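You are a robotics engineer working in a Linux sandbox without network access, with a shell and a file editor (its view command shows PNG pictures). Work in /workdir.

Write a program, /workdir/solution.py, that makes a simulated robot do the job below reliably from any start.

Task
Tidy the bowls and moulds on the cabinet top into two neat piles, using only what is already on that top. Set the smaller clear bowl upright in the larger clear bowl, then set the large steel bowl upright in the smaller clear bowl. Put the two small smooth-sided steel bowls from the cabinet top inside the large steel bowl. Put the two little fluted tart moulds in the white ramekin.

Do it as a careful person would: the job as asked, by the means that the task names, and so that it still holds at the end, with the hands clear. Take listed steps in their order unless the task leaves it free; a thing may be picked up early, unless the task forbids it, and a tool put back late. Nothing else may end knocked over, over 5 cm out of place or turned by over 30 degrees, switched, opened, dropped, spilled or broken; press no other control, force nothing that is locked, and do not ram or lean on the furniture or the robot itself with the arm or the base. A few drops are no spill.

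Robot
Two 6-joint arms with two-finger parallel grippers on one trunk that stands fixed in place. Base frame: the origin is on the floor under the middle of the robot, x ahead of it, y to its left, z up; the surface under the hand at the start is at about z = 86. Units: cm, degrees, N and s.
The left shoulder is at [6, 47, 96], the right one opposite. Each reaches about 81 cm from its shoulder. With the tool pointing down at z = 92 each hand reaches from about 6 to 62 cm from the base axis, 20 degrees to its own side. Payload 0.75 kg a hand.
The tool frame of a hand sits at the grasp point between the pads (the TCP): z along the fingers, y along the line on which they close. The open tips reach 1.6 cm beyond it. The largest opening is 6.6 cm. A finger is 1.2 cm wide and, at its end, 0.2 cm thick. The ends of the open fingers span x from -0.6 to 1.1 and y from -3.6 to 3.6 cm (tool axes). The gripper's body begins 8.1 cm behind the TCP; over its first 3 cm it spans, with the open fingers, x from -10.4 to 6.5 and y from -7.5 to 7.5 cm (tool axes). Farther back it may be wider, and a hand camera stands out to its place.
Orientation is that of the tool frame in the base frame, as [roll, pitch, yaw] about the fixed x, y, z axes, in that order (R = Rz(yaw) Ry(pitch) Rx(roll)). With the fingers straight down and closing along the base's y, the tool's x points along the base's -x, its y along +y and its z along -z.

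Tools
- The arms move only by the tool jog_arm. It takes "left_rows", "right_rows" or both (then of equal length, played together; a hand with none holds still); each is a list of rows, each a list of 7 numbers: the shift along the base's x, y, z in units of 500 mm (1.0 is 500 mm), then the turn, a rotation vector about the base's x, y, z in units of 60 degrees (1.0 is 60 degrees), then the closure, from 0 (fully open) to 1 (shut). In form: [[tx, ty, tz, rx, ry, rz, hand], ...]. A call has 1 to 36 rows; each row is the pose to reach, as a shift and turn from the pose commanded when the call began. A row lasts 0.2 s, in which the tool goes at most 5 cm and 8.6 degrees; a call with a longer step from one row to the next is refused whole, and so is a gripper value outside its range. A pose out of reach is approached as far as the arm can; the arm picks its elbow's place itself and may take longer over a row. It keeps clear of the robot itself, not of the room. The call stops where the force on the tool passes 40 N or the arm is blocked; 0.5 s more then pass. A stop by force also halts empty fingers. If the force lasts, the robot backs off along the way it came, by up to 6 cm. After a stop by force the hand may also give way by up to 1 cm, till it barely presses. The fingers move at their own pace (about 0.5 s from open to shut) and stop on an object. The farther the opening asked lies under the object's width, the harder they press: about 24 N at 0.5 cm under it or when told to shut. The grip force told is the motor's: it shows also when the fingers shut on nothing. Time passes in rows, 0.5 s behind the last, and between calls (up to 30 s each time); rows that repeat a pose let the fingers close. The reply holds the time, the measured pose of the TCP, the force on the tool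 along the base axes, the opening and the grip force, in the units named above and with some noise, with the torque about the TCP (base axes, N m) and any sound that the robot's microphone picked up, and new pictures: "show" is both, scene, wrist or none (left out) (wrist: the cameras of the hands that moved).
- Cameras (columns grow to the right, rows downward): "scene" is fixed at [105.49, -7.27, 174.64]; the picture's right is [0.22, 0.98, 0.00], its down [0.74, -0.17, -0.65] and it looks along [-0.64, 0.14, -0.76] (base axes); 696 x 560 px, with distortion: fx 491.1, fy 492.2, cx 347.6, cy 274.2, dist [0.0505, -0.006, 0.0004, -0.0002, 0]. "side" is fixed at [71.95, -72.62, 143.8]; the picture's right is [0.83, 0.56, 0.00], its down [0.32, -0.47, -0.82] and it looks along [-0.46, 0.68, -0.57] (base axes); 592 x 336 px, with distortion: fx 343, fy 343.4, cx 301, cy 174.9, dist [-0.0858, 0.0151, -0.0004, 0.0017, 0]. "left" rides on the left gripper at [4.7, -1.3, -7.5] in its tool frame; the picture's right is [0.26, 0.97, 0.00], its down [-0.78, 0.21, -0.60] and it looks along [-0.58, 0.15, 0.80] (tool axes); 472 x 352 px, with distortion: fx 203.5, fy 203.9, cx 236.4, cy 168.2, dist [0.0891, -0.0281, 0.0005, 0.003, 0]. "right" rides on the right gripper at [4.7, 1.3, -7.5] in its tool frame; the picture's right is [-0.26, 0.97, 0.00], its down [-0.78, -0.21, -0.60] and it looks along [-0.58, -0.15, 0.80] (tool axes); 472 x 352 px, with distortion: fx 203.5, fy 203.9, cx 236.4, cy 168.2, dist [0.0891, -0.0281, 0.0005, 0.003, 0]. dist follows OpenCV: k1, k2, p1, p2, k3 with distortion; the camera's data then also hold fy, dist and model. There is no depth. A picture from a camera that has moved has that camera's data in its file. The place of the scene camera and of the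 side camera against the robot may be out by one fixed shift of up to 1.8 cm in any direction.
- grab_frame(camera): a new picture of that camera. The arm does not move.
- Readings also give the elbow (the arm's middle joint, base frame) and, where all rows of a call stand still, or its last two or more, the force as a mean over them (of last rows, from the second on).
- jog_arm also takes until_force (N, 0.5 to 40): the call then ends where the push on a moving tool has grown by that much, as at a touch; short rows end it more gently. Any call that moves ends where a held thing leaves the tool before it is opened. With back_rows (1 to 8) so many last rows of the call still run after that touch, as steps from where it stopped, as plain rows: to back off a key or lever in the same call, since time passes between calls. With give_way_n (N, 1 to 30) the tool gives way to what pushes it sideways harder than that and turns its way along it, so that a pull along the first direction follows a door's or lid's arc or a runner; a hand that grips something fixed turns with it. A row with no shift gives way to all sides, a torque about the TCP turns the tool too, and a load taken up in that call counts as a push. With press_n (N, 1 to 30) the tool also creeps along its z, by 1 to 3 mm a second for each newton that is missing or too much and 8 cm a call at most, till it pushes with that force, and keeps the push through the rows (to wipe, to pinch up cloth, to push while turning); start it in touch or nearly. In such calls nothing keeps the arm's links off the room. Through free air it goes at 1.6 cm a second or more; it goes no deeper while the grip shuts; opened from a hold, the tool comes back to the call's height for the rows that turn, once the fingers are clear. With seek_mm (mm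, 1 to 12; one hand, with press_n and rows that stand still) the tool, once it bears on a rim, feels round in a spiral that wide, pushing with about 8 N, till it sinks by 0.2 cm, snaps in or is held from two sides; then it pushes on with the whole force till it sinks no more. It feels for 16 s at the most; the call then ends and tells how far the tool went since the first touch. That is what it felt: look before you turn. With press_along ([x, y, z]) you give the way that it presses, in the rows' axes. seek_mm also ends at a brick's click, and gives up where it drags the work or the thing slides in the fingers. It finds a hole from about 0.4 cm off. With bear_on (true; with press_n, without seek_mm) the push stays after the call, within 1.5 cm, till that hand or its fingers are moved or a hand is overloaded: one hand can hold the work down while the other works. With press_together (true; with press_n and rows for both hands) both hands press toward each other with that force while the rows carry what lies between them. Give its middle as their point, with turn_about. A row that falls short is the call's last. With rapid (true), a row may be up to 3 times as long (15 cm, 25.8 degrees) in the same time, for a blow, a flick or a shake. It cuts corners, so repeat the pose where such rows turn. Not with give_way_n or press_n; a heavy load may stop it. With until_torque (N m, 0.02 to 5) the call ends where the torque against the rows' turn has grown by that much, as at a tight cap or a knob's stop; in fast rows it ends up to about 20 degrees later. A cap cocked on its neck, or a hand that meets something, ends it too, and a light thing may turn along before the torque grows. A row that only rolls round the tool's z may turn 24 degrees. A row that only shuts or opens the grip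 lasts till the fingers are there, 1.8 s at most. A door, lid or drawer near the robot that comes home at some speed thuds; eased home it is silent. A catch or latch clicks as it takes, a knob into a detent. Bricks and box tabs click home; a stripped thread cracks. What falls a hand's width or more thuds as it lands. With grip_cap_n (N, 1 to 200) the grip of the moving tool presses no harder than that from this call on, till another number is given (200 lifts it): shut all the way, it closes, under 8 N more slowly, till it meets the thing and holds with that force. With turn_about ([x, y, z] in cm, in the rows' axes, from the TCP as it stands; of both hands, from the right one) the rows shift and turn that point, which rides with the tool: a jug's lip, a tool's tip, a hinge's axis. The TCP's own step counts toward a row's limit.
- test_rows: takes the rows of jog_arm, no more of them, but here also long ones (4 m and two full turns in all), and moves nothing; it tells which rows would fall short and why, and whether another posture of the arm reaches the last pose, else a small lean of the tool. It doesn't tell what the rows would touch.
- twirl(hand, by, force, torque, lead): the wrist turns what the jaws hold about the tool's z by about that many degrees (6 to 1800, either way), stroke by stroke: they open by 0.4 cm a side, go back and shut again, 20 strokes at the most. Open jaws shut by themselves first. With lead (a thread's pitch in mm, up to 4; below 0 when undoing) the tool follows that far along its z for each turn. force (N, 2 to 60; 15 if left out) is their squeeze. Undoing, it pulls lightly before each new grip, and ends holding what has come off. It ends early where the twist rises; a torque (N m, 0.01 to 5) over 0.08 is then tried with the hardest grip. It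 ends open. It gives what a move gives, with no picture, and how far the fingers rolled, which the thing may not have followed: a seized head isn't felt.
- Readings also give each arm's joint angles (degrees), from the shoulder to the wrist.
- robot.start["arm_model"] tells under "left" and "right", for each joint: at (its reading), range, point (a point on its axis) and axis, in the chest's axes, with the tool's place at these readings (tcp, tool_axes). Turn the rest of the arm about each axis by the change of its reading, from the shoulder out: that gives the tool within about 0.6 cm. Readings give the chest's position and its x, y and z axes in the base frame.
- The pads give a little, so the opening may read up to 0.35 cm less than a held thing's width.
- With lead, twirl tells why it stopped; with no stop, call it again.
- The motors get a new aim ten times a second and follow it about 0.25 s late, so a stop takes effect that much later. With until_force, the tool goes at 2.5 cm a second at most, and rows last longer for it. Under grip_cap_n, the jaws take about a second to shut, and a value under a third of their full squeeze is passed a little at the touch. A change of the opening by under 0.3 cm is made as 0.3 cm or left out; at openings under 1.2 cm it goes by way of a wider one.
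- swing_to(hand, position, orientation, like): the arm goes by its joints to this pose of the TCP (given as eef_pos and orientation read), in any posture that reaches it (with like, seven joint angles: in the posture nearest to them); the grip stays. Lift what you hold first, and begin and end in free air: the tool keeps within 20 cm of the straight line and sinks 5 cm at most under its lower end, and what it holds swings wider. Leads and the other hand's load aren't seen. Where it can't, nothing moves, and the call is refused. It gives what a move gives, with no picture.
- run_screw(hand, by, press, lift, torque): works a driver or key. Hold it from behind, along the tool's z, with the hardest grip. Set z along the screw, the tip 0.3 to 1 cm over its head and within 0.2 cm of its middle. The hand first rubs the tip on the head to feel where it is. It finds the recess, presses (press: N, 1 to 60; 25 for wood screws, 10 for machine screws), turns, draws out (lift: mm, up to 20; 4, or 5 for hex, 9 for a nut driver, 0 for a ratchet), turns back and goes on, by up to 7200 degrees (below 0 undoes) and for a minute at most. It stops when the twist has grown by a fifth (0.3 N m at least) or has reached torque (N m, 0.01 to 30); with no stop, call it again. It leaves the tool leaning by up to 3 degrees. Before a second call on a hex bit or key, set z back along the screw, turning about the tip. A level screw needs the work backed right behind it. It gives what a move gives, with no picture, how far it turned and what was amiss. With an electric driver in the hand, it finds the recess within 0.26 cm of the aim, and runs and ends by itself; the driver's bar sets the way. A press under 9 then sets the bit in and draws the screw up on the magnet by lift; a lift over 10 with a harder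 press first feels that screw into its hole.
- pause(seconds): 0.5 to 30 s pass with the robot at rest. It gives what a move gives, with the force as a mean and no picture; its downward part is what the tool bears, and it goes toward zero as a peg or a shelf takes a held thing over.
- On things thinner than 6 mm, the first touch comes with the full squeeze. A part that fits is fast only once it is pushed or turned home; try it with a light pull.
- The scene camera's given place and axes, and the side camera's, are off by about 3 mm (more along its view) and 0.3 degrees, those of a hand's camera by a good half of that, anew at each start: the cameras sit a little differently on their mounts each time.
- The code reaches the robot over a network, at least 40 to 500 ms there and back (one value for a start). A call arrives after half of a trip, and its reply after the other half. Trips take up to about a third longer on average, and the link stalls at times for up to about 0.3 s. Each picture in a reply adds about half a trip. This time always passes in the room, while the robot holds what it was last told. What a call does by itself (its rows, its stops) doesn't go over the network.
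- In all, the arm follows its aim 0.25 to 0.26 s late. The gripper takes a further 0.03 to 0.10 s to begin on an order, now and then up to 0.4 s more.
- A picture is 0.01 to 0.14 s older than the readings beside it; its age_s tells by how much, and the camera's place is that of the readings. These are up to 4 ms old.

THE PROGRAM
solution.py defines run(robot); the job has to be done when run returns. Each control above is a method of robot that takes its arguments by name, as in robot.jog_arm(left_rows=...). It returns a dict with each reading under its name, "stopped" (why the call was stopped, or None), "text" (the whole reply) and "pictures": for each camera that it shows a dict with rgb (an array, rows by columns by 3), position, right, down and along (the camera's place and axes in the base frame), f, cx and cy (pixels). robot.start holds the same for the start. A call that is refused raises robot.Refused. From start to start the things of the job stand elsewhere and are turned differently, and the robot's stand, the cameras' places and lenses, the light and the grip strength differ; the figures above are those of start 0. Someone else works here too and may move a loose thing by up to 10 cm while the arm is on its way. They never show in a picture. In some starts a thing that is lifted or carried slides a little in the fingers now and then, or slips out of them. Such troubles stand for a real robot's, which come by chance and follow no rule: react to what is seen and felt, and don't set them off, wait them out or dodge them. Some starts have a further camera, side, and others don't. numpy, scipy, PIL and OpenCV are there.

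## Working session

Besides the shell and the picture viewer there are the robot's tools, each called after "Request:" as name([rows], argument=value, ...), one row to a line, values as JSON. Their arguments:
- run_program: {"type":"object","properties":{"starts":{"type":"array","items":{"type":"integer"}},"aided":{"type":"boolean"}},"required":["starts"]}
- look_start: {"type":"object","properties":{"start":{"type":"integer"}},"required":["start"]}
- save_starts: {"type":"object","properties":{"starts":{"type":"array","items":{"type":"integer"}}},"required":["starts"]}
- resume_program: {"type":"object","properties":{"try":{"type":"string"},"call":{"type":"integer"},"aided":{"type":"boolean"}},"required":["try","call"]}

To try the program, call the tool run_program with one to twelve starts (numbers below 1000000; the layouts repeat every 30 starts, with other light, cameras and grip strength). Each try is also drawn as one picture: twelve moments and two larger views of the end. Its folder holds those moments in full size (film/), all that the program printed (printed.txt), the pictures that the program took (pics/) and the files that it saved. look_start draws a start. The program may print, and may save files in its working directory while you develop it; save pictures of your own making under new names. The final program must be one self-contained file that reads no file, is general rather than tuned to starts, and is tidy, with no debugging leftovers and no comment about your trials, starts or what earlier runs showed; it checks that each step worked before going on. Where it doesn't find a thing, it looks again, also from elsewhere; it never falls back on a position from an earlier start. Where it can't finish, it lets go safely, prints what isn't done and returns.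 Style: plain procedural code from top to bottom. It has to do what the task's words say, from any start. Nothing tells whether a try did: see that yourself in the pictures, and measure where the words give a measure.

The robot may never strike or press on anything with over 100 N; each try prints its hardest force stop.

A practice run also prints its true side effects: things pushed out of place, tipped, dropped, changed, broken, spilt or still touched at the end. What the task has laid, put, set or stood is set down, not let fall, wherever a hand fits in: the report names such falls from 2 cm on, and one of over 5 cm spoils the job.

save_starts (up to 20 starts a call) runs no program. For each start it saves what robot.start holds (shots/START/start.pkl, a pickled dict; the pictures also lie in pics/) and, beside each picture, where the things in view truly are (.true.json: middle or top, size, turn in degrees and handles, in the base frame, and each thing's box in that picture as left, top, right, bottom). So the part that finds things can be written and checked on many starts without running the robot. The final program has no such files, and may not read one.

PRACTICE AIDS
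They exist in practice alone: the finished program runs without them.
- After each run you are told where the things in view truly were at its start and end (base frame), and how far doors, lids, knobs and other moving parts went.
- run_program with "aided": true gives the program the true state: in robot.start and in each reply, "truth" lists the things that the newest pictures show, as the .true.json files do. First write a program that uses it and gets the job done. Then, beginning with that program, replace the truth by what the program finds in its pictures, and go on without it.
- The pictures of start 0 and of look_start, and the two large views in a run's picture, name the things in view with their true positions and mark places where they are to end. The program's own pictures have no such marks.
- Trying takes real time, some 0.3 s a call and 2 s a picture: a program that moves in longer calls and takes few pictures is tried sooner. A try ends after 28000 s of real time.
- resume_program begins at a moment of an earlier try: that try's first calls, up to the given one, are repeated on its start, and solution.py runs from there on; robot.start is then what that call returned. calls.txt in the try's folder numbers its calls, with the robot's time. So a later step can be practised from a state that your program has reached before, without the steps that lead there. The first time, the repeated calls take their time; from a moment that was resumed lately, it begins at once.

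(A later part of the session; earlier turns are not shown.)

Request:
run_program(starts=[36,31,32,34,37,38,40,47,50,51,52,58], aided=true)

```text
start 36: the program ran to its end; ended at 247 s after 184 calls; force stops 0; side effects: none; picture: runs/009_start36/film.png
truly, at the start (base frame, cm): clear bowl middle [53.5, 30.6, 89.4], turned -14.0 degrees; glass bowl top [53.0, 3.0, 86.4], turned 90.0 degrees; issue bowl middle [58.2, -18.4, 89.0], turned -85.0 degrees; glass bowl top [53.5, 30.6, 86.4], turned -14.0 degrees; small steel bowl middle [34.4, 13.7, 87.7], turned -117.0 degrees; store bowl top [58.2, -18.4, 86.4], turned -85.0 degrees; small steel bowl middle [36.0, 38.0, 87.7], turned -39.0 degrees; tart mould middle [32.2, -0.3, 87.4], turned 81.0 degrees; ramekin top [36.3, -11.0, 86.4], turned -79.0 degrees; tart mould middle [44.0, -24.3, 87.4], turned 25.0 degrees; ramekin middle [36.3, -11.2, 88.5], turned -79.0 degrees; clear bowl middle [53.0, 3.0, 90.0], turned 90.0 degrees
truly, at the end (base frame, cm): clear bowl middle [53.4, 2.8, 89.8], turned -40.0 degrees; issue bowl middle [53.8, 3.2, 89.8], turned -96.0 degrees; glass bowl top [53.4, 2.8, 86.8], turned -40.0 degrees; small steel bowl middle [53.9, 3.0, 88.9], turned -76.0 degrees; store bowl top [53.8, 3.2, 87.2], turned -96.0 degrees; small steel bowl middle [53.9, 3.1, 92.1], turned -62.0 degrees; tart mould middle [35.6, -11.2, 87.8], turned 66.0 degrees; ramekin top [35.6, -11.4, 86.4], turned -77.0 degrees; tart mould middle [35.6, -11.2, 89.3], turned 22.0 degrees; tea towel middle [57.1, -49.9, 86.1], its own corners [[74.8, -70.7, 86.1], [71.7, -28.5, 86.1], [40.1, -29.8, 86.1], [43.2, -72.0, 86.2]], 100% lying open; ramekin middle [35.6, -11.6, 88.5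], turned -77.0 degrees; baking cabinet drawer nine middle [44.9, -41.0, 71.1], slid to 0.0 (shut 0.0, open 36.8)
truly, parts that move: baking cabinet drawer one slides from 0 (shut) to 368 (open) mm: 0 at the start, 0 to 0 on the way, 0 at the end; baking cabinet drawer nine slides from 0 (shut) to 368 (open) mm: 0 at the start, 0 to 0 on the way, 0 at the end; baking cabinet drawer five slides from 0 (shut) to 368 (open) mm: 0 at the start, 0 to 0 on the way, 0 at the end; baking cabinet drawer six slides from 0 (shut) to 368 (open) mm: 0 at the start, 0 to 0 on the way, 0 at the end; baking cabinet drawer two slides from 0 (shut) to 368 (open) mm: 0 at the start, 0 to 0 on the way, 0 at the end
A small steel bowl was set into its pile, but could not be made out there.
A small steel bowl was set into its pile, but could not be made out there.

start 31: the program ran to its end; ended at 353 s after 189 calls; force stops 2, the hardest at 40 N; side effects: none; picture: runs/009_start31/film.png
truly, at the start (base frame, cm): clear bowl middle [69.3, 17.8, 89.4], turned 172.0 degrees; glass bowl top [58.5, -4.6, 86.4], turned 6.0 degrees; issue bowl middle [66.3, -29.3, 89.0], turned -1.0 degrees; glass bowl top [69.3, 17.8, 86.4], turned 172.0 degrees; small steel bowl middle [41.0, 3.2, 87.7], turned 90.0 degrees; store bowl top [66.3, -29.3, 86.4], turned -1.0 degrees; small steel bowl middle [51.3, 14.6, 87.7], turned -2.0 degrees; tart mould middle [42.0, -6.0, 87.4], turned -56.0 degrees; ramekin top [40.1, -18.4, 86.4], turned -148.0 degrees; tart mould middle [40.0, -42.8, 87.4], turned -39.0 degrees; ramekin middle [39.9, -18.5, 88.5], turned -148.0 degrees; clear bowl middle [58.5, -4.6, 90.0], turned 6.0 degrees; baking cabinet drawer five middle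 [49.9, -9.0, 71.1], slid to 0.0 (shut 0.0, open 36.8)
truly, at the end (base frame, cm): clear bowl middle [54.9, -4.3, 89.8], turned 95.0 degrees; glass bowl top [55.3, -4.3, 86.4], turned -2.0 degrees; issue bowl middle [55.0, -4.2, 89.8], turned 77.0 degrees; glass bowl top [54.9, -4.3, 86.8], turned 95.0 degrees; small steel bowl middle [55.3, -4.1, 88.9], turned 32.0 degrees; store bowl top [55.0, -4.2, 87.2], turned 77.0 degrees; small steel bowl middle [55.4, -4.3, 92.1], turned -40.0 degrees; tart mould middle [40.2, -18.5, 87.8], turned 144.0 degrees; ramekin top [40.3, -18.5, 86.4], turned -147.0 degrees; tart mould middle [40.3, -18.5, 89.3], turned 8.0 degrees; ramekin middle [40.1, -18.6, 88.5], turned -147.0 degrees
truly, parts that move: baking cabinet drawer five slides from 0 (shut) to 368 (open) mm: 0 at the start, 0 to 0 on the way, 0 at the end; baking cabinet drawer one slides from 0 (shut) to 368 (open) mm: 0 at the start, 0 to 0 on the way, 0 at the end; baking cabinet drawer two slides from 0 (shut) to 368 (open) mm: 0 at the start, 0 to 0 on the way, 0 at the end; baking cabinet drawer six slides from 0 (shut) to 368 (open) mm: 0 at the start, 0 to 0 on the way, 0 at the end; baking cabinet drawer nine slides from 0 (shut) to 368 (open) mm: 0 at the start, 0 to 0 on the way, 0 at the end
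A small steel bowl was set into its pile, but could not be made out there.

start 32: the program ran to its end; ended at 284 s after 211 calls; force stops 0; side effects: none; picture: runs/009_start32/film.png
truly, at the start (base frame, cm): clear bowl middle [62.3, 38.2, 89.4], turned 25.0 degrees; glass bowl top [64.9, 10.3, 86.4], turned 154.0 degrees; issue bowl middle [59.2, -14.6, 89.0], turned -1.0 degrees; glass bowl top [62.3, 38.2, 86.4], turned 25.0 degrees; small steel bowl middle [32.5, 22.0, 87.7], turned -75.0 degrees; store bowl top [59.2, -14.6, 86.4], turned -1.0 degrees; small steel bowl middle [37.2, 37.2, 87.7], turned 116.0 degrees; tart mould middle [43.6, 8.3, 87.4], turned -74.0 degrees; ramekin top [38.3, -7.4, 86.4], turned 66.0 degrees; tart mould middle [45.4, -19.2, 87.4], turned -170.0 degrees; ramekin middle [38.4, -7.2, 88.5], turned 66.0 degrees; baking cabinet drawer five middle [44.9, 6.0, 71.1], slid to 0.0 (shut 0.0, open 36.8); clear bowl middle [64.9, 10.3, 90.0], turned 154.0 degrees
truly, at the end (base frame, cm): clear bowl middle [63.7, 10.3, 89.8], turned 28.0 degrees; issue bowl middle [63.4, 10.0, 89.8], turned 3.0 degrees; small steel bowl middle [63.3, 9.9, 88.9], turned -106.0 degrees; store bowl top [63.4, 10.0, 87.2], turned 3.0 degrees; small steel bowl middle [63.4, 10.9, 92.2], turned 78.0 degrees; tart mould middle [38.0, -7.2, 89.3], turned -92.0 degrees; ramekin top [38.1, -7.2, 86.4], turned 67.0 degrees; tart mould middle [38.0, -7.2, 87.8], turned -136.0 degrees; tea towel middle [57.1, -44.9, 86.1], its own corners [[74.8, -65.7, 86.1], [71.7, -23.5, 86.1], [40.1, -24.8, 86.1], [43.2, -67.0, 86.2]], 100% lying open
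truly, parts that move: baking cabinet drawer five slides from 0 (shut) to 368 (open) mm: 0 at the start, 0 to 0 on the way, 0 at the end; baking cabinet drawer one slides from 0 (shut) to 368 (open) mm: 0 at the start, 0 to 0 on the way, 0 at the end; baking cabinet drawer nine slides from 0 (shut) to 368 (open) mm: 0 at the start, 0 to 0 on the way, 0 at the end

start 34: the program ran to its end; ended at 405 s after 261 calls; force stops 3, the hardest at 40 N; side effects: none; picture: runs/009_start34/film.png
truly, at the start (base frame, cm): clear bowl middle [65.0, 23.6, 89.4], turned -117.0 degrees; glass bowl top [66.4, -7.0, 86.4], turned 91.0 degrees; issue bowl middle [67.2, -27.9, 89.0], turned -124.0 degrees; glass bowl top [65.0, 23.6, 86.4], turned -117.0 degrees; small steel bowl middle [40.6, 5.3, 87.7], turned -66.0 degrees; store bowl top [67.2, -27.9, 86.4], turned -124.0 degrees; small steel bowl middle [44.3, 26.6, 87.7], turned -103.0 degrees; tart mould middle [46.6, -7.2, 87.4], turned -45.0 degrees; ramekin top [38.4, -18.2, 86.4], turned -24.0 degrees; tart mould middle [45.5, -30.9, 87.4], turned 20.0 degrees; ramekin middle [38.6, -18.3, 88.5], turned -24.0 degrees
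truly, at the end (base frame, cm): clear bowl middle [63.6, -8.2, 89.8], turned -129.0 degrees; issue bowl middle [63.4, -8.6, 89.8], turned -49.0 degrees; small steel bowl middle [63.1, -8.9, 88.9], turned -128.0 degrees; small steel bowl middle [63.5, -9.8, 92.2], turned -88.0 degrees; tart mould middle [38.2, -18.3, 87.8], turned 155.0 degrees; ramekin top [38.0, -18.3, 86.4], turned -21.0 degrees; tart mould middle [38.2, -18.3, 89.3], turned 35.0 degrees; ramekin middle [38.2, -18.3, 88.5], turned -21.0 degrees
truly, parts that move: baking cabinet drawer one slides from 0 (shut) to 368 (open) mm: 0 at the start, 0 to 0 on the way, 0 at the end; baking cabinet drawer five slides from 0 (shut) to 368 (open) mm: 0 at the start, 0 to 0 on the way, 0 at the end; baking cabinet drawer six slides from 0 (shut) to 368 (open) mm: 0 at the start, 0 to 0 on the way, 0 at the end; baking cabinet drawer nine slides from 0 (shut) to 368 (open) mm: 0 at the start, 0 to 0 on the way, 0 at the end
A smaller clear bowl was set into its pile, but could not be made out there.
A small steel bowl was set into its pile, but could not be made out there.
A small steel bowl was set into its pile, but could not be made out there.

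start 37: the program ran to its end; ended at 250 s after 188 calls; force stops 0; side effects: none; picture: runs/009_start37/film.png
truly, at the start (base frame, cm): clear bowl middle [59.5, 31.0, 89.4], turned -28.0 degrees; glass bowl top [53.0, -2.0, 86.4], turned 90.0 degrees; issue bowl middle [59.7, -22.3, 89.0], turned -143.0 degrees; glass bowl top [59.5, 31.0, 86.4], turned -28.0 degrees; small steel bowl middle [35.0, 10.3, 87.7], turned 117.0 degrees; store bowl top [59.7, -22.3, 86.4], turned -143.0 degrees; small steel bowl middle [40.4, 27.6, 87.7], turned 26.0 degrees; tart mould middle [33.6, -2.4, 87.4], turned -41.0 degrees; ramekin top [36.1, -23.1, 86.4], turned 154.0 degrees; tart mould middle [34.8, -36.1, 87.4], turned 173.0 degrees; ramekin middle [35.9, -23.0, 88.5], turned 154.0 degrees; clear bowl middle [53.0, -2.0, 90.0], turned 90.0 degrees
truly, at the end (base frame, cm): clear bowl middle [52.9, -2.0, 89.8], turned -41.0 degrees; glass bowl top [53.0, -2.0, 86.4], turned 90.0 degrees; issue bowl middle [52.7, -1.9, 89.8], turned -93.0 degrees; glass bowl top [52.9, -2.0, 86.8], turned -41.0 degrees; small steel bowl middle [52.8, -1.6, 88.9], turned 56.0 degrees; store bowl top [52.7, -1.9, 87.2], turned -93.0 degrees; small steel bowl middle [53.2, -1.6, 91.9], turned -7.0 degrees; tart mould middle [36.0, -23.2, 89.4], turned -63.0 degrees; ramekin top [36.1, -23.1, 86.4], turned 154.0 degrees; ramekin middle [35.9, -23.0, 88.5], turned 154.0 degrees; tea towel middle [57.1, -54.9, 86.1], its own corners [[74.8, -75.7, 86.1], [71.7, -33.4, 86.1], [40.1, -34.7, 86.1], [43.2, -77.0, 86.2]], 100% lying open; baking cabinet drawer nine middle [44.9, -46.0, 71.1], slid to 0.0 (shut 0.0, open 36.8)
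truly, parts that move: baking cabinet drawer nine slides from 0 (shut) to 368 (open) mm: 0 at the start, 0 to 0 on the way, 0 at the end; baking cabinet drawer one slides from 0 (shut) to 368 (open) mm: 0 at the start, 0 to 0 on the way, 0 at the end; baking cabinet drawer five slides from 0 (shut) to 368 (open) mm: 0 at the start, 0 to 0 on the way, 0 at the end; baking cabinet drawer two slides from 0 (shut) to 368 (open) mm: 0 at the start, 0 to 0 on the way, 0 at the end; baking cabinet drawer six slides from 0 (shut) to 368 (open) mm: 0 at the start, 0 to 0 on the way, 0 at the end; baking cabinet drawer ten slides from 0 (shut) to 368 (open) mm: 0 at the start, 0 to 0 on the way, 0 at the end
A small steel bowl was set into its pile, but could not be made out there.

start 38: the program ran to its end; ended at 306 s after 191 calls; force stops 0; side effects: none; picture: runs/009_start38/film.png
truly, at the start (base frame, cm): clear bowl middle [62.6, 28.9, 89.4], turned 142.0 degrees; glass bowl top [57.5, 4.6, 86.4], turned 180.0 degrees; issue bowl middle [66.0, -17.1, 89.0], turned -89.0 degrees; glass bowl top [62.6, 28.9, 86.4], turned 142.0 degrees; small steel bowl middle [32.9, 13.2, 87.7], turned 144.0 degrees; store bowl top [66.0, -17.1, 86.4], turned -89.0 degrees; small steel bowl middle [36.4, 28.5, 87.7], turned -39.0 degrees; tart mould middle [32.9, -0.3, 87.4], turned -166.0 degrees; ramekin top [46.7, -16.4, 86.4], turned 52.0 degrees; tart mould middle [34.6, -33.5, 87.4], turned -152.0 degrees; ramekin middle [46.8, -16.2, 88.5], turned 52.0 degrees; clear bowl middle [57.5, 4.6, 90.0], turned 180.0 degrees
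truly, at the end (base frame, cm): clear bowl middle [57.7, 4.2, 89.8], turned 95.0 degrees; glass bowl top [57.4, 4.4, 86.4], turned -179.0 degrees; issue bowl middle [57.9, 4.3, 89.8], turned -56.0 degrees; glass bowl top [57.7, 4.2, 86.8], turned 95.0 degrees; small steel bowl middle [57.7, 4.6, 88.9], turned 114.0 degrees; store bowl top [57.9, 4.3, 87.2], turned -56.0 degrees; small steel bowl middle [58.2, 4.5, 91.9], turned -64.0 degrees; tart mould middle [46.8, -16.4, 89.3], turned 175.0 degrees; ramekin top [46.6, -16.4, 86.4], turned 52.0 degrees; tea towel middle [57.1, -49.9, 86.1], its own corners [[74.8, -70.7, 86.1], [71.7, -28.5, 86.1], [40.1, -29.8, 86.1], [43.2, -72.0, 86.2]], 100% lying open; ramekin middle [46.7, -16.3, 88.5], turned 52.0 degrees
truly, parts that move: baking cabinet drawer one slides from 0 (shut) to 368 (open) mm: 0 at the start, 0 to 0 on the way, 0 at the end; baking cabinet drawer nine slides from 0 (shut) to 368 (open) mm: 0 at the start, 0 to 0 on the way, 0 at the end; baking cabinet drawer five slides from 0 (shut) to 368 (open) mm: 0 at the start, 0 to 0 on the way, 0 at the end; baking cabinet drawer six slides from 0 (shut) to 368 (open) mm: 0 at the start, 0 to 0 on the way, 0 at the end; baking cabinet drawer two slides from 0 (shut) to 368 (open) mm: 0 at the start, 0 to 0 on the way, 0 at the end; baking cabinet drawer ten slides from 0 (shut) to 368 (open) mm: 0 at the start, 0 to 0 on the way, 0 at the end

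start 40: the program ran to its end; ended at 304 s after 191 calls; force stops 0; side effects: none; picture: runs/009_start40/film.png
truly, at the start (base frame, cm): clear bowl middle [63.6, 26.3, 89.4], turned -20.0 degrees; glass bowl top [58.0, 3.0, 86.4], turned 90.0 degrees; issue bowl middle [64.5, -18.2, 89.0], turned -33.0 degrees; glass bowl top [63.6, 26.3, 86.4], turned -20.0 degrees; small steel bowl middle [37.9, 13.1, 87.7], turned 57.0 degrees; store bowl top [64.5, -18.2, 86.4], turned -33.0 degrees; small steel bowl middle [42.0, 35.7, 87.7], turned 101.0 degrees; tart mould middle [39.2, 2.1, 87.4], turned -82.0 degrees; ramekin top [41.0, -10.0, 86.4], turned 90.0 degrees; tart mould middle [46.1, -19.6, 87.4], turned -58.0 degrees; ramekin middle [41.0, -9.8, 88.5], turned 90.0 degrees; clear bowl middle [58.0, 3.0, 90.0], turned 90.0 degrees
truly, at the end (base frame, cm): clear bowl middle [58.5, 2.8, 89.8], turned -10.0 degrees; glass bowl top [58.2, 3.1, 86.4], turned 88.0 degrees; issue bowl middle [58.7, 3.0, 89.8], turned 14.0 degrees; glass bowl top [58.5, 2.8, 86.8], turned -10.0 degrees; small steel bowl middle [58.9, 2.9, 88.9], turned 10.0 degrees; store bowl top [58.7, 3.0, 87.2], turned 14.0 degrees; small steel bowl middle [58.1, 3.3, 92.1], turned 83.0 degrees; tart mould middle [41.1, -9.6, 89.3], turned -91.0 degrees; ramekin top [41.2, -9.8, 86.4], turned 90.0 degrees; tart mould middle [41.1, -9.6, 87.8], turned -33.0 degrees
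truly, parts that move: baking cabinet drawer five slides from 0 (shut) to 368 (open) mm: 0 at the start, 0 to 0 on the way, 0 at the end; baking cabinet drawer one slides from 0 (shut) to 368 (open) mm: 0 at the start, 0 to 0 on the way, 0 at the end; baking cabinet drawer six slides from 0 (shut) to 368 (open) mm: 0 at the start, 0 to 0 on the way, 0 at the end; baking cabinet drawer nine slides from 0 (shut) to 368 (open) mm: 0 at the start, 0 to 0 on the way, 0 at the end; baking cabinet drawer two slides from 0 (shut) to 368 (open) mm: 0 at the start, 0 to 0 on the way, 0 at the end

start 47: the program ran to its end; ended at 275 s after 191 calls; force stops 0; side effects: none; picture: runs/009_start47/film.png
truly, at the start (base frame, cm): clear bowl middle [55.9, 20.5, 89.4], turned 101.0 degrees; glass bowl top [54.5, -3.9, 86.4], turned 4.0 degrees; issue bowl middle [61.1, -24.6, 89.0], turned -173.0 degrees; glass bowl top [55.9, 20.5, 86.4], turned 101.0 degrees; small steel bowl middle [35.5, 3.6, 87.7], turned 83.0 degrees; store bowl top [61.1, -24.6, 86.4], turned -173.0 degrees; small steel bowl middle [35.3, 16.7, 87.7], turned -129.0 degrees; tart mould middle [38.4, -6.8, 87.4], turned -76.0 degrees; ramekin top [36.1, -17.3, 86.4], turned 65.0 degrees; tart mould middle [48.4, -26.3, 87.4], turned 101.0 degrees; ramekin middle [36.2, -17.1, 88.5], turned 65.0 degrees; clear bowl middle [54.5, -3.9, 90.0], turned 4.0 degrees; baking cabinet drawer five middle [44.9, -4.0, 71.1], slid to 0.0 (shut 0.0, open 36.8)
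truly, at the end (base frame, cm): clear bowl middle [55.6, -3.8, 89.8], turned 92.0 degrees; glass bowl top [55.4, -3.9, 86.4], turned 7.0 degrees; issue bowl middle [55.3, -3.7, 89.8], turned -170.0 degrees; glass bowl top [55.6, -3.8, 86.8], turned 92.0 degrees; small steel bowl middle [55.6, -3.6, 88.9], turned 20.0 degrees; store bowl top [55.3, -3.7, 87.2], turned -170.0 degrees; small steel bowl middle [55.3, -4.0, 92.1], turned -125.0 degrees; tart mould middle [35.9, -17.5, 87.8], turned -164.0 degrees; ramekin top [35.9, -17.4, 86.4], turned 63.0 degrees; tart mould middle [36.0, -17.5, 89.3], turned -30.0 degrees; ramekin middle [36.0, -17.2, 88.5], turned 63.0 degrees; tea towel middle [57.1, -54.9, 86.1], its own corners [[74.8, -75.7, 86.1], [71.7, -33.5, 86.1], [40.1, -34.8, 86.1], [43.2, -77.0, 86.2]], 100% lying open; baking cabinet drawer nine middle [44.9, -46.0, 71.1], slid to 0.0 (shut 0.0, open 36.8)
truly, parts that move: baking cabinet drawer five slides from 0 (shut) to 368 (open) mm: 0 at the start, 0 to 0 on the way, 0 at the end; baking cabinet drawer nine slides from 0 (shut) to 368 (open) mm: 0 at the start, 0 to 0 on the way, 0 at the end; baking cabinet drawer one slides from 0 (shut) to 368 (open) mm: 0 at the start, 0 to 0 on the way, 0 at the end; baking cabinet drawer two slides from 0 (shut) to 368 (open) mm: 0 at the start, 0 to 0 on the way, 0 at the end
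A small steel bowl was set into its pile, but could not be made out there.

start 50: the program ran to its end; ended at 325 s after 237 calls; force stops 0; side effects: none; picture: runs/009_start50/film.png
truly, at the start (base frame, cm): clear bowl middle [63.0, 37.8, 89.4], turned 124.0 degrees; glass bowl top [65.1, 9.3, 86.4], turned 123.0 degrees; issue bowl middle [58.6, -15.3, 89.0], turned -79.0 degrees; glass bowl top [63.0, 37.8, 86.4], turned 124.0 degrees; small steel bowl middle [33.9, 21.8, 87.7], turned -19.0 degrees; store bowl top [58.6, -15.3, 86.4], turned -79.0 degrees; small steel bowl middle [34.8, 35.0, 87.7], turned 120.0 degrees; tart mould middle [33.2, 5.3, 87.4], turned 166.0 degrees; ramekin top [44.0, 1.1, 86.4], turned 77.0 degrees; tart mould middle [37.9, -19.0, 87.4], turned -115.0 degrees; ramekin middle [44.0, 1.3, 88.5], turned 77.0 degrees; baking cabinet drawer five middle [44.9, 6.0, 71.1], slid to 0.0 (shut 0.0, open 36.8); clear bowl middle [65.1, 9.3, 90.0], turned 123.0 degrees
truly, at the end (base frame, cm): clear bowl middle [65.5, 8.2, 89.8], turned 109.0 degrees; glass bowl top [65.5, 8.4, 86.4], turned 121.0 degrees; issue bowl middle [65.3, 8.3, 89.8], turned -76.0 degrees; small steel bowl middle [65.4, 8.0, 88.9], turned -58.0 degrees; store bowl top [65.3, 8.3, 87.2], turned -76.0 degrees; small steel bowl middle [65.3, 8.5, 91.8], turned 93.0 degrees; tart mould middle [43.9, 1.1, 87.8], turned 162.0 degrees; ramekin top [43.8, 1.3, 86.4], turned 75.0 degrees; tart mould middle [43.9, 1.0, 89.4], turned -110.0 degrees; tea towel middle [57.1, -44.9, 86.1], its own corners [[74.8, -65.7, 86.1], [71.7, -23.5, 86.1], [40.1, -24.8, 86.1], [43.2, -67.0, 86.2]], 100% lying open; baking cabinet drawer one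 middle [44.9, 48.0, 71.1], slid to 0.0 (shut 0.0, open 36.8)
truly, parts that move: baking cabinet drawer five slides from 0 (shut) to 368 (open) mm: 0 at the start, 0 to 0 on the way, 0 at the end; baking cabinet drawer one slides from 0 (shut) to 368 (open) mm: 0 at the start, 0 to 0 on the way, 0 at the end; baking cabinet drawer nine slides from 0 (shut) to 368 (open) mm: 0 at the start, 0 to 0 on the way, 0 at the end; baking cabinet drawer six slides from 0 (shut) to 368 (open) mm: 0 at the start, 0 to 0 on the way, 0 at the end; baking cabinet drawer two slides from 0 (shut) to 368 (open) mm: 0 at the start, 0 to 0 on the way, 0 at the end
A small steel bowl was set into its pile, but could not be made out there.

start 51: the program ran to its end; ended at 338 s after 241 calls; force stops 0; side effects: none; picture: runs/009_start51/film.png
truly, at the start (base frame, cm): clear bowl middle [63.9, 16.5, 89.4], turned -29.0 degrees; glass bowl top [63.6, -7.6, 86.4], turned 85.0 degrees; issue bowl middle [61.6, -27.5, 89.0], turned -9.0 degrees; glass bowl top [63.9, 16.5, 86.4], turned -29.0 degrees; small steel bowl middle [40.0, 1.8, 87.7], turned -57.0 degrees; store bowl top [61.6, -27.5, 86.4], turned -9.0 degrees; small steel bowl middle [44.2, 23.1, 87.7], turned 98.0 degrees; tart mould middle [38.3, -10.5, 87.4], turned -82.0 degrees; ramekin top [44.6, -19.9, 86.4], turned -79.0 degrees; tart mould middle [38.9, -42.4, 87.4], turned 163.0 degrees; ramekin middle [44.6, -20.1, 88.5], turned -79.0 degrees
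truly, at the end (base frame, cm): clear bowl middle [63.9, -7.8, 89.8], turned -49.0 degrees; issue bowl middle [63.9, -8.3, 89.8], turned -8.0 degrees; small steel bowl middle [64.1, -8.4, 88.9], turned -19.0 degrees; small steel bowl middle [64.4, -9.0, 92.1], turned 93.0 degrees; tart mould middle [44.0, -20.6, 87.8], turned -137.0 degrees; ramekin top [43.9, -20.3, 86.4], turned -78.0 degrees; tart mould middle [44.0, -20.5, 89.3], turned -17.0 degrees; ramekin middle [44.0, -20.5, 88.5], turned -78.0 degrees
truly, parts that move: baking cabinet drawer one slides from 0 (shut) to 368 (open) mm: 0 at the start, 0 to 0 on the way, 0 at the end; baking cabinet drawer five slides from 0 (shut) to 368 (open) mm: 0 at the start, 0 to 0 on the way, 0 at the end; baking cabinet drawer two slides from 0 (shut) to 368 (open) mm: 0 at the start, 0 to 0 on the way, 0 at the end; baking cabinet drawer six slides from 0 (shut) to 368 (open) mm: 0 at the start, 0 to 0 on the way, 0 at the end; baking cabinet drawer nine slides from 0 (shut) to 368 (open) mm: 0 at the start, 0 to 0 on the way, 0 at the end
A small steel bowl was set into its pile, but could not be made out there.
A small steel bowl was set into its pile, but could not be made out there.

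start 52: the program ran to its end; ended at 314 s after 214 calls; force stops 0; side effects: none; picture: runs/009_start52/film.png
truly, at the start (base frame, cm): clear bowl middle [55.3, 28.9, 89.4], turned 45.0 degrees; glass bowl top [60.3, 3.7, 86.4], turned -81.0 degrees; issue bowl middle [63.3, -16.8, 89.0], turned -172.0 degrees; glass bowl top [55.3, 28.9, 86.4], turned 45.0 degrees; small steel bowl middle [36.0, 21.0, 87.7], turned 144.0 degrees; store bowl top [63.3, -16.8, 86.4], turned -172.0 degrees; small steel bowl middle [34.1, 33.8, 87.7], turned -96.0 degrees; tart mould middle [35.3, -0.7, 87.4], turned -73.0 degrees; ramekin top [33.6, -11.4, 86.4], turned 175.0 degrees; tart mould middle [43.3, -16.7, 87.4], turned 177.0 degrees; ramekin middle [33.4, -11.4, 88.5], turned 175.0 degrees; clear bowl middle [60.3, 3.7, 90.0], turned -81.0 degrees; baking cabinet drawer five middle [44.9, 1.0, 71.1], slid to 0.0 (shut 0.0, open 36.8)
truly, at the end (base frame, cm): clear bowl middle [60.5, 3.5, 89.8], turned 33.0 degrees; glass bowl top [60.4, 3.7, 86.4], turned -82.0 degrees; issue bowl middle [60.8, 3.6, 89.8], turned -164.0 degrees; glass bowl top [60.5, 3.5, 86.8], turned 33.0 degrees; small steel bowl middle [60.8, 3.7, 88.9], turned 94.0 degrees; store bowl top [60.8, 3.6, 87.2], turned -164.0 degrees; small steel bowl middle [60.9, 3.5, 92.0], turned -116.0 degrees; tart mould middle [33.6, -11.3, 89.6], turned 150.0 degrees; ramekin top [33.6, -11.3, 86.4], turned 179.0 degrees; tea towel middle [57.1, -49.9, 86.1], its own corners [[74.8, -70.7, 86.1], [71.7, -28.5, 86.1], [40.1, -29.8, 86.1], [43.2, -72.0, 86.2]], 100% lying open; ramekin middle [33.4, -11.3, 88.5], turned 179.0 degrees; baking cabinet drawer nine middle [44.9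, -41.0, 71.1], slid to 0.0 (shut 0.0, open 36.8)
truly, parts that move: baking cabinet drawer five slides from 0 (shut) to 368 (open) mm: 0 at the start, 0 to 0 on the way, 0 at the end; baking cabinet drawer one slides from 0 (shut) to 368 (open) mm: 0 at the start, 0 to 0 on the way, 0 at the end; baking cabinet drawer nine slides from 0 (shut) to 368 (open) mm: 0 at the start, 0 to 0 on the way, 0 at the end; baking cabinet drawer two slides from 0 (shut) to 368 (open) mm: 0 at the start, 0 to 0 on the way, 0 at the end
A smaller clear bowl was set into its pile, but could not be made out there.
A tart mould was set into its pile, but could not be made out there.

start 58: the program ran to its end; ended at 296 s after 172 calls; force stops 0; side effects: none; picture: runs/009_start58/film.png
truly, at the start (base frame, cm): clear bowl middle [52.6, 32.3, 89.4], turned 0.0 degrees; glass bowl top [57.4, 7.2, 86.4], turned -76.0 degrees; issue bowl middle [63.5, -16.5, 89.0], turned -63.0 degrees; glass bowl top [52.6, 32.3, 86.4], turned 0.0 degrees; small steel bowl middle [35.4, 17.8, 87.7], turned 60.0 degrees; store bowl top [63.5, -16.5, 86.4], turned -63.0 degrees; small steel bowl middle [33.6, 31.9, 87.7], turned 93.0 degrees; tart mould middle [34.9, -2.0, 87.4], turned -160.0 degrees; ramekin top [36.1, -25.4, 86.4], turned 109.0 degrees; tart mould middle [34.3, -39.6, 87.4], turned -169.0 degrees; ramekin middle [36.0, -25.2, 88.5], turned 109.0 degrees; clear bowl middle [57.4, 7.2, 90.0], turned -76.0 degrees; baking cabinet drawer five middle [44.9, -4.0, 71.1], slid to 0.0 (shut 0.0, open 36.8)
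truly, at the end (base frame, cm): clear bowl middle [57.6, 7.1, 89.8], turned -35.0 degrees; glass bowl top [57.4, 7.2, 86.4], turned -76.0 degrees; issue bowl middle [58.0, 7.0, 89.8], turned -16.0 degrees; glass bowl top [57.6, 7.1, 86.8], turned -35.0 degrees; small steel bowl middle [57.9, 7.2, 88.9], turned 115.0 degrees; store bowl top [58.0, 7.0, 87.2], turned -16.0 degrees; small steel bowl middle [58.2, 7.5, 92.1], turned 82.0 degrees; tart mould middle [36.4, -25.4, 89.3], turned 21.0 degrees; ramekin top [36.4, -25.2, 86.4], turned 109.0 degrees; tart mould middle [36.4, -25.4, 87.8], turned 15.0 degrees; ramekin middle [36.3, -25.0, 88.5], turned 109.0 degrees; tea towel middle [57.1, -54.9, 86.1], its own corners [[74.8, -75.7, 86.1], [71.7, -33.5, 86.1], [40.1, -34.8, 86.1], [43.2, -77.0, 86.2]], 100% lying open; baking cabinet drawer nine middle [44.9, -46.0, 71.1], slid to 0.0 (shut 0.0, open 36.8)
truly, parts that move: baking cabinet drawer five slides from 0 (shut) to 368 (open) mm: 0 at the start, 0 to 0 on the way, 0 at the end; baking cabinet drawer nine slides from 0 (shut) to 368 (open) mm: 0 at the start, 0 to 0 on the way, 0 at the end; baking cabinet drawer one slides from 0 (shut) to 368 (open) mm: 0 at the start, 0 to 0 on the way, 0 at the end; baking cabinet drawer two slides from 0 (shut) to 368 (open) mm: 0 at the start, 0 to 0 on the way, 0 at the end; baking cabinet drawer ten slides from 0 (shut) to 368 (open) mm: 0 at the start, 0 to 0 on the way, 0 at the end
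A smaller clear bowl was set into its pile, but could not be made out there.
A small steel bowl was set into its pile, but could not be made out there.
```

```bash
cd /workdir && python3 an.py 009 | sed 's/  */ /g; s/\[ /[/g; s/ \]/]/g' | cut -c1-190
```

```text
runs/009_start31 off [0. -1.1] spread 0.37
 13 mid l g0.6,0.7,3(1)s16 g1.8,1.4,21(16)s-2 | est[-0.3 0.1] true[-0.4 -0.] tilt15 fall1.0 end z89.8 t0 m-4 b-1 STOP38 STOP40 in8 out-inf
 45 steel r !pick_up
 58 steel r g1.8,1.3,7(5)s2 g1.7,2.2,6(20)s2 | est[-0.3 -0.6] true[-0.3 0.6] tilt17 fall0.8 end z89.8 t0 m2 b6 in25 out-inf
 85 cup r g0.3,-0.1,2(2)s3 g0.2,0.2,13(12)s1 | est[0.2 0.1] true[-0.1 0.] tilt13 fall0.6 end z88.9 t0 m-5 b4 in-3 out-inf
 109 cup l g0.2,-0.1,4(1)s5 g0.4,0.1,2(3)s4 | est[0.1 -0.] true[-0. 0.1] tilt6 fall0.6 end z92.1 t4 m-2 b2 in7 out-inf
 133 mould r g0.4,-0.0,2(2)s2 g0.0,-0.1,24(20)s2 | est[0. -0.] true[-0.3 0.2] tilt22 fall0.6 end z87.8 t0 m-5 b6 in7 out-inf
 157 mould r !pick_up
 165 mould r g0.5,-0.2,8(3)s2 g0.1,0.1,2(5)s1 | est[0.2 -0.1] true[0.1 0.2] tilt5 fall0.8 end z89.3 t3 m-5 b8 in6 out-inf
runs/009_start32 off [-1. -0.4] spread 0.35
 14 mid l g1.2,1.0,6(2)s8 g1.4,1.3,11(14)s5 | est[0.2 -0.2] true[-0.9 -0.8] tilt14 fall0.9 end z89.8 t0 m2 b8 in4 out-inf
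 51 steel r* g0.6,-0.2,5(5)s-1 g0.9,-0.2,0(2)s3 | est[-18. -3.] true[-18.6 -3.5] tilt1 fall0.7 end z89.0 t0 m-5 b4
 78 steel l g0.7,0.2,3(4)s4 g0.6,0.0,7(9)s4 | est[0.2 0.1] true[0. -1.] tilt11 fall0.6 end z89.8 t0 m2 b10 in33 out-inf
 106 cup l g0.4,0.1,6(2)s5 g0.4,0.0,16(18)s5 | est[0.9 -0.1] true[1.7 -0.9] tilt17 fall1.4 end z88.9 t0 m1 b3 in6 out-inf
 133 cup l g0.1,0.2,3(2)s6 g0.2,0.4,4(4)s6 | est[-0.2 -0.1] true[-0.4 -0.6] tilt8 fall0.2 end z92.2 t9 m3 b4 in10 out-inf
 157 mould r g0.1,-0.2,1(3)s3 g0.1,-0.4,24(24)s4 | est[-0.1 0.1] true[-0.5 0.] tilt25 fall0.7 end z87.8 t0 m-5 b8 in5 out-inf
 184 mould l g0.4,-0.2,3(1)s2 g0.2,-0.2,3(4)s3 | est[0.1 -0.] true[0.1 -0.4] tilt3 fall1.4 end z89.3 t2 m-5 b9 in10 out-inf
runs/009_start34 off [0.2 0.] spread 0.49
 14 mid l* g0.3,-0.3,2(5)s14 g0.5,0.0,2(3)s5 | est[-18.2 9.8] true[-18.5 10.] tilt2 fall0.2 end z89.4 t0 m-10 b3
 45 mid r g1.5,0.5,11(2)s-7 STOP62 STOP63 STOP64 !carry g2.3,1.4,21(10)s-4 | est[0.3 -0.1] true[-0.1 0.2] tilt9 fall1.3 end z89.8 t0 m-4 b2 in-0 out-inf
 86 steel r g1.8,2.2,15(7)s1 g2.4,1.7,13(24)s6 !lower g2.5,1.2,19(30)s7 | est[0.7 -0.5] true[-0.6 0.8] tilt17 fall0.8 end z89.8 t0 m2 b6 in18 out-inf
 128 cup r g0.4,-0.0,2(2)s0 g0.1,0.6,17(13)s-3 | est[0.7 0.] true[0.8 -0.8] tilt16 fall0.8 end z88.9 t0 m0 b0 in-3 out-inf
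 157 cup l* g0.3,-0.2,1(3)s6 g0.5,-0.2,1(4)s6 | est[-23.6 2.1] true[-23.6 1.8] tilt3 fall0.3 end z87.7 t0 m-5 b6
 180 cup r g0.9,-0.3,3(2)s5 g1.0,-0.1,2(6)s5 | est[-0.4 -0.3] true[-1.8 0.6] tilt8 fall0.4 end z92.2 t10 m-1 b-1 in-0 out-inf
 208 mould r !pick_up
 215 mould r g0.3,-0.1,2(1)s4 g0.4,-0.4,28(27)s4 | est[0.3 0.2] true[-0. -0.2] tilt21 fall1.1 end z87.8 t0 m-5 b9 in10 out-inf
 239 mould r g0.2,0.1,3(1)s3 g0.2,-0.0,6(5)s1 | est[0.1 0.2] true[0.1 0.1] tilt5 fall0.7 end z89.3 t13 m-5 b2 in3 out-inf
runs/009_start36 off [-1.6 0.1] spread 0.54
 14 mid l g0.4,-0.2,4(3)s27 g0.2,-0.0,10(9)s7 | est[0.4 -0.1] true[0.1 0.2] tilt8 fall0.6 end z89.8 t0 m-6 b9 in6 out-inf
 50 steel r g1.1,-0.7,5(2)s0 g0.8,-1.0,9(8)s-1 | est[-0. 0.] true[0.2 0.5] tilt9 fall1.7 end z89.8 t0 m-5 b6 in39 out-inf
 76 cup l g0.4,0.0,2(1)s5 g0.4,0.0,9(9)s-0 | est[0.2 0.] true[1. -0.1] tilt13 fall0.7 end z88.9 t0 m-1 b6 in-3 out-inf
 105 cup l g0.4,0.1,3(3)s6 g0.1,0.1,2(2)s0 | est[-0.1 0.1] true[0.7 0.5] tilt1 fall0.0 end z92.1 t2 m-5 b6 in-0 out-inf
 135 mould r g0.2,-0.1,3(1)s5 g0.4,-0.2,21(20)s4 | est[-0.1 0.] true[-0.2 0.3] tilt18 fall1.0 end z87.8 t0 m-5 b6 in10 out-inf
 162 mould r g0.6,-0.1,0(1)s4 g0.4,-0.3,8(7)s4 | est[0. -0.] true[0. 0.4] tilt6 fall1.0 end z89.3 t2 m-5 b8 in6 out-inf
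runs/009_start37 off [-1.5 0.1] spread 0.42
 14 mid l g0.4,-0.2,2(2)s12 g0.3,0.0,9(9)s8 | est[0. -0.1] true[-0. -0.2] tilt11 fall0.7 end z89.8 t0 m-5 b7 in2 out-inf
 50 steel r g0.7,-0.4,6(5)s1 g0.7,-0.3,5(6)s3 | est[1.1 -0.2] true[0.9 -0.1] tilt4 fall0.3 end z89.8 t0 m-5 b8 in29 out-inf
 76 cup r g0.6,-0.2,2(3)s1 g0.4,0.1,10(7)s-1 | est[0.5 -0.] true[-0. -0.1] tilt11 fall0.7 end z88.9 t0 m-5 b3 in-5 out-inf
 110 cup l g0.3,0.0,6(2)s7 g0.5,0.1,4(6)s8 | est[-0.2 0.1] true[-0.6 0.3] tilt9 fall0.3 end z91.9 t31 m1 b2 in2 out-inf
 137 mould r g0.2,-0.3,1(3)s2 g0.1,-0.1,21(18)s2 | est[0.2 -0.] true[0.1 0.2] tilt18 fall1.1 end z87.8 t0 m-5 b4 in10 out-inf
 164 mould r g0.4,-0.1,3(2)s4 g0.3,-0.4,6(7)s2 | est[0.3 0.1] true[0.2 -0.1] tilt5 fall2.0 end z89.4 t3 m-5 b8 in7 out-inf
runs/009_start38 off [0.9 0.5] spread 0.49
 14 mid l g0.4,0.0,4(1)s19 g0.3,0.1,13(13)s9 | est[-0.3 0.3] true[-0.4 0.6] tilt14 fall0.9 end z89.8 t0 m-10 b5 in19 out-inf
 49 steel r g0.5,-0.1,5(4)s4 g0.2,-0.0,17(16)s2 | est[-0.4 0.] true[-0.7 -0.] tilt12 fall0.6 end z89.8 t0 m-0 b6 in20 out-inf
 74 cup l g0.5,-0.1,3(2)s4 g0.6,-0.2,14(16)s4 | est[-0.1 0.] true[-0.7 0.6] tilt21 fall2.0 end z88.9 t0 m5 b2 m3 b2 in4 out-inf
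 107 cup l g0.5,0.1,4(4)s5 g0.2,-0.1,2(9)s6 | est[-0.4 -0.1] true[0.1 0.8] tilt11 fall0.5 end z91.9 t22 m0 b2 in5 out-inf
 135 mould r g0.5,-0.1,1(2)s1 g0.3,-0.3,29(27)s2 | est[0.1 0.] true[-0.3 -0.1] tilt20 fall2.1 end z87.8 t0 m-5 b3 in6 out-inf
 165 mould r g0.4,-0.1,4(1)s3 g0.3,-0.2,5(3)s3 | est[0.3 0.2] true[-0.2 -0.] tilt5 fall1.1 end z89.3 t7 m-5 b7 in7 out-inf
runs/009_start40 off [1.3 1.1] spread 0.32
 14 mid l g0.3,0.1,5(4)s12 g0.2,-0.0,18(17)s3 | est[-0.3 -0.1] true[-0.1 -0.3] tilt9 fall0.6 end z89.8 t0 m3 b24 in19 out-inf
 54 steel r g0.2,0.2,4(4)s3 g0.7,0.6,12(13)s3 | est[0.4 0.1] true[-0.2 -1.2] tilt15 fall0.8 end z89.8 t0 m-1 b5 in19 out-inf
 83 cup l g0.2,0.2,4(2)s5 g0.5,-0.0,12(19)s6 | est[-0.1 0.2] true[0.2 1.] tilt23 fall1.1 end z88.9 t0 m5 b6 in4 out-inf
 109 cup l g0.3,-0.1,5(5)s4 g0.2,-0.2,4(12)s7 | est[-0.1 -0.1] true[-0.4 -0.2] tilt7 fall0.6 end z92.1 t9 m3 b4 in6 out-inf
 135 mould r g0.3,-0.0,1(3)s5 g0.3,-0.7,23(25)s3 | est[0.3 0.3] true[-0.2 -0.1] tilt22 fall2.3 end z87.8 t0 m-5 b7 in9 out-inf
 161 mould r g0.4,0.1,2(2)s4 g0.2,-0.1,5(7)s4 | est[-0. -0.] true[-0.1 -0.1] tilt7 fall2.0 end z89.3 t12 m-5 b6 in7 out-inf
runs/009_start47 off [-0.9 -0.] spread 0.19
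 14 mid l g0.8,0.4,2(1)s18 g0.1,0.3,13(13)s3 | est[-0.6 -0.1] true[0.3 -0.2] tilt14 fall1.2 end z89.8 t0 m-15 b6 in9 out-inf
 51 steel r g2.1,-0.4,5(2)s-0 g1.9,-0.3,4(9)s0 | est[0.2 0.1] true[-0.2 1.6] tilt14 fall0.9 end z89.8 t0 m-5 b6 in32 out-inf
 84 cup r g0.4,-0.3,1(2)s5 g0.2,-0.3,12(10)s1 | est[0.2 -0.1] true[-0.2 -0.] tilt12 fall1.0 end z88.9 t0 m-5 b8 in1 out-inf
 109 cup r g0.2,0.1,4(1)s4 g0.4,0.1,3(4)s-2 | est[0.1 -0.] true[0. -0.2] tilt7 fall0.0 end z92.1 t6 m-5 b8 in-4 out-inf
 137 mould r g0.2,-0.4,2(3)s5 g0.2,-0.4,21(21)s3 | est[0.2 0.] true[0.1 0.1] tilt23 fall1.0 end z87.8 t0 m-5 b5 in9 out-inf
 166 mould r g0.3,-0.3,3(2)s3 g0.2,-0.2,7(4)s2 | est[0.3 -0.] true[0.5 0.2] tilt3 fall1.1 end z89.3 t3 m-5 b6 in7 out-inf
runs/009_start50 off [0.3 0.9] spread 0.32
 14 mid l g2.9,0.1,3(2)s-10 g2.4,-0.2,14(14)s-12 | est[0.3 0.3] true[-0.6 -0.9] tilt13 fall0.9 end z89.8 t0 m-15 b-3 in0 out-inf
 53 steel r* g0.9,-1.1,6(1)s2 g1.0,-0.9,11(17)s2 | est[-17.7 10.6] true[-17. 11.3] tilt18 fall2.2 end z89.0 t0 m0 b-5
 81 steel l !pick_up
 90 steel l g0.4,0.1,4(9)s2 g0.6,0.1,10(12)s5 | est[0.1 0.1] true[0.2 -0.6] tilt13 fall0.7 end z89.8 t0 m-5 b5 in25 out-inf
 120 cup l g0.4,0.1,8(2)s3 g0.3,0.0,16(19)s5 | est[0.2 -0.2] true[0.6 0.2] tilt20 fall1.0 end z88.9 t0 m2 b3 in4 out-inf
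 145 cup l g0.7,-0.1,1(7)s5 g0.9,-0.2,1(6)s5 | est[0. -0.1] true[-0.9 -1.] tilt9 fall0.9 end z91.8 t29 m-1 b-0 in-3 out-inf
 178 mould l g0.4,0.0,5(12)s3 g0.2,-0.0,27(22)s2 | est[-0.1 -0.1] true[-0.3 -0.1] tilt21 fall1.4 end z87.8 t0 m-0 b4 in8 out-inf
 212 mould r g0.4,-0.1,2(1)s4 g0.6,-0.1,6(7)s2 | est[0.1 -0.1] true[-0.1 -0.5] tilt6 fall1.0 end z89.4 t3 m-5 b9 in9 out-inf
runs/009_start51 off [-0.5 -0.3] spread 0.41
 14 mid l* g0.3,-0.0,3(3)s5 g0.3,-0.0,6(3)s15 | est[-17.7 11.6] true[-17.4 12.] tilt3 fall0.3 end z89.4 t0 m-8 b7
 48 mid r g0.4,-0.1,5(2)s15 g0.1,-0.0,12(15)s8 | est[-0.3 0.3] true[-0.4 0.1] tilt17 fall1.1 end z89.8 t0 m-8 b5 in0 out-inf
 85 steel r g0.1,-0.2,4(6)s-0 g0.3,-0.0,13(12)s1 | est[0.3 -0.1] true[0.6 0.2] tilt14 fall0.7 end z89.8 t0 m-5 b3 in10 out-inf
 115 cup r g0.8,-0.3,3(0)s3 g1.2,-0.3,13(16)s5 | est[0.7 -0.] true[-0.9 -1.] tilt18 fall1.8 end z88.9 t0 m4 b3 in-2 out-inf
 141 cup l* g0.3,0.1,5(2)s5 g0.5,0.1,2(6)s4 | est[-23.8 -2.3] true[-23.3 -2.2] tilt4 fall0.2 end z87.7 t0 m-5 b4
 165 cup r g0.3,0.0,1(8)s6 g0.4,-0.1,2(8)s5 | est[-0.3 -0.4] true[-1.5 -0.6] tilt10 fall0.7 end z92.1 t18 m3 b3 in-1 out-inf
 193 mould r g0.2,-0.1,3(6)s2 g0.2,-0.1,22(24)s2 | est[-0.1 -0.] true[-0.3 0.1] tilt25 fall0.7 end z87.8 t0 m-5 b10 in5 out-inf
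 216 mould r g0.5,-0.2,1(1)s3 g0.1,-0.5,10(9)s3 | est[0.2 -0.] true[-0.1 -0.4] tilt6 fall1.4 end z89.3 t11 m-5 b4 in3 out-inf
runs/009_start52 off [-0.6 1.4] spread 0.47
 14 mid l g0.4,-0.1,3(3)s10 g0.3,-0.1,11(9)s5 | est[-0.2 -0.2] true[-0.1 -0.3] tilt9 fall0.8 end z89.8 t0 m-11 b0 in-2 out-inf
 53 steel r* g0.6,-0.6,5(1)s-2 g1.3,-0.3,5(7)s-3 | est[-12.7 14.4] true[-12. 15.4] tilt4 fall0.4 end z89.0 t0 m-5 b-0
 77 steel l g0.4,0.2,4(4)s6 g0.5,0.2,10(14)s5 | est[0.5 -0.] true[0.1 0.] tilt13 fall0.7 end z89.8 t0 m0 b7 in29 out-inf
 103 cup l g0.4,-0.0,5(0)s6 g0.7,-0.0,17(21)s6 | est[0.3 0.1] true[0.1 0.6] tilt21 fall1.3 end z88.9 t0 m3 b5 in2 out-inf
 128 cup l g0.4,-0.1,9(5)s4 g0.5,0.1,2(8)s6 | est[0.1 -0.2] true[-0.1 0.1] tilt9 fall1.2 end z92.0 t6 m1 b1 in6 out-inf
 154 mould r !pick_up
 161 mould r g0.6,-0.1,1(3)s5 g1.0,0.3,28(24)s5 | est[-0.1 -0.1] true[-0. -0.4] tilt16 fall0.5 end z87.8 t0 m-5 b7 in10 out-inf
 188 mould r g0.4,0.1,2(4)s1 g0.9,0.0,6(3)s1 | est[0.3 -0.1] true[0.5 0.1] tilt6 fall1.0 end z89.6 t22 m-5 b-4 in-2 out-inf
runs/009_start58 off [-0.1 -1.] spread 0.28
 13 mid l g0.2,-0.2,4(3)s4 g0.3,-0.2,8(7)s4 | est[0.4 0.2] true[0.6 -0.2] tilt6 fall1.5 end z89.8 t0 m-10 b-3 in-3 out-inf
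 45 steel r g0.7,-0.4,5(3)s6 g1.1,-0.7,18(17)s3 | est[0.4 0.] true[-0.8 0.4] tilt15 fall1.8 end z89.8 t0 m-5 b6 in20 out-inf
 71 cup l !pick_up
 78 cup l g0.2,-0.0,1(1)s5 g0.7,0.5,12(12)s-1 | est[-0.1 -0.1] true[0.4 -1.] tilt15 fall0.7 end z88.9 t0 m-5 b7 in-0 out-inf
 102 cup l g0.6,-0.1,7(3)s5 g0.8,0.3,7(11)s6 | est[-0.2 0.1] true[-0. 0.9] tilt6 fall0.3 end z92.1 t7 m1 b5 in12 out-inf
 127 mould r g0.3,-0.2,1(2)s2 g0.4,-0.4,23(22)s5 | est[0. -0.3] true[-0.3 -0.] tilt22 fall1.3 end z87.8 t0 m-5 b9 in3 out-inf
 151 mould r g0.5,-0.2,2(0)s4 g0.5,-0.3,7(4)s4 | est[0.5 -0.] true[0.4 0.4] tilt4 fall0.5 end z89.3 t7 m-5 b9 in6 out-inf
```

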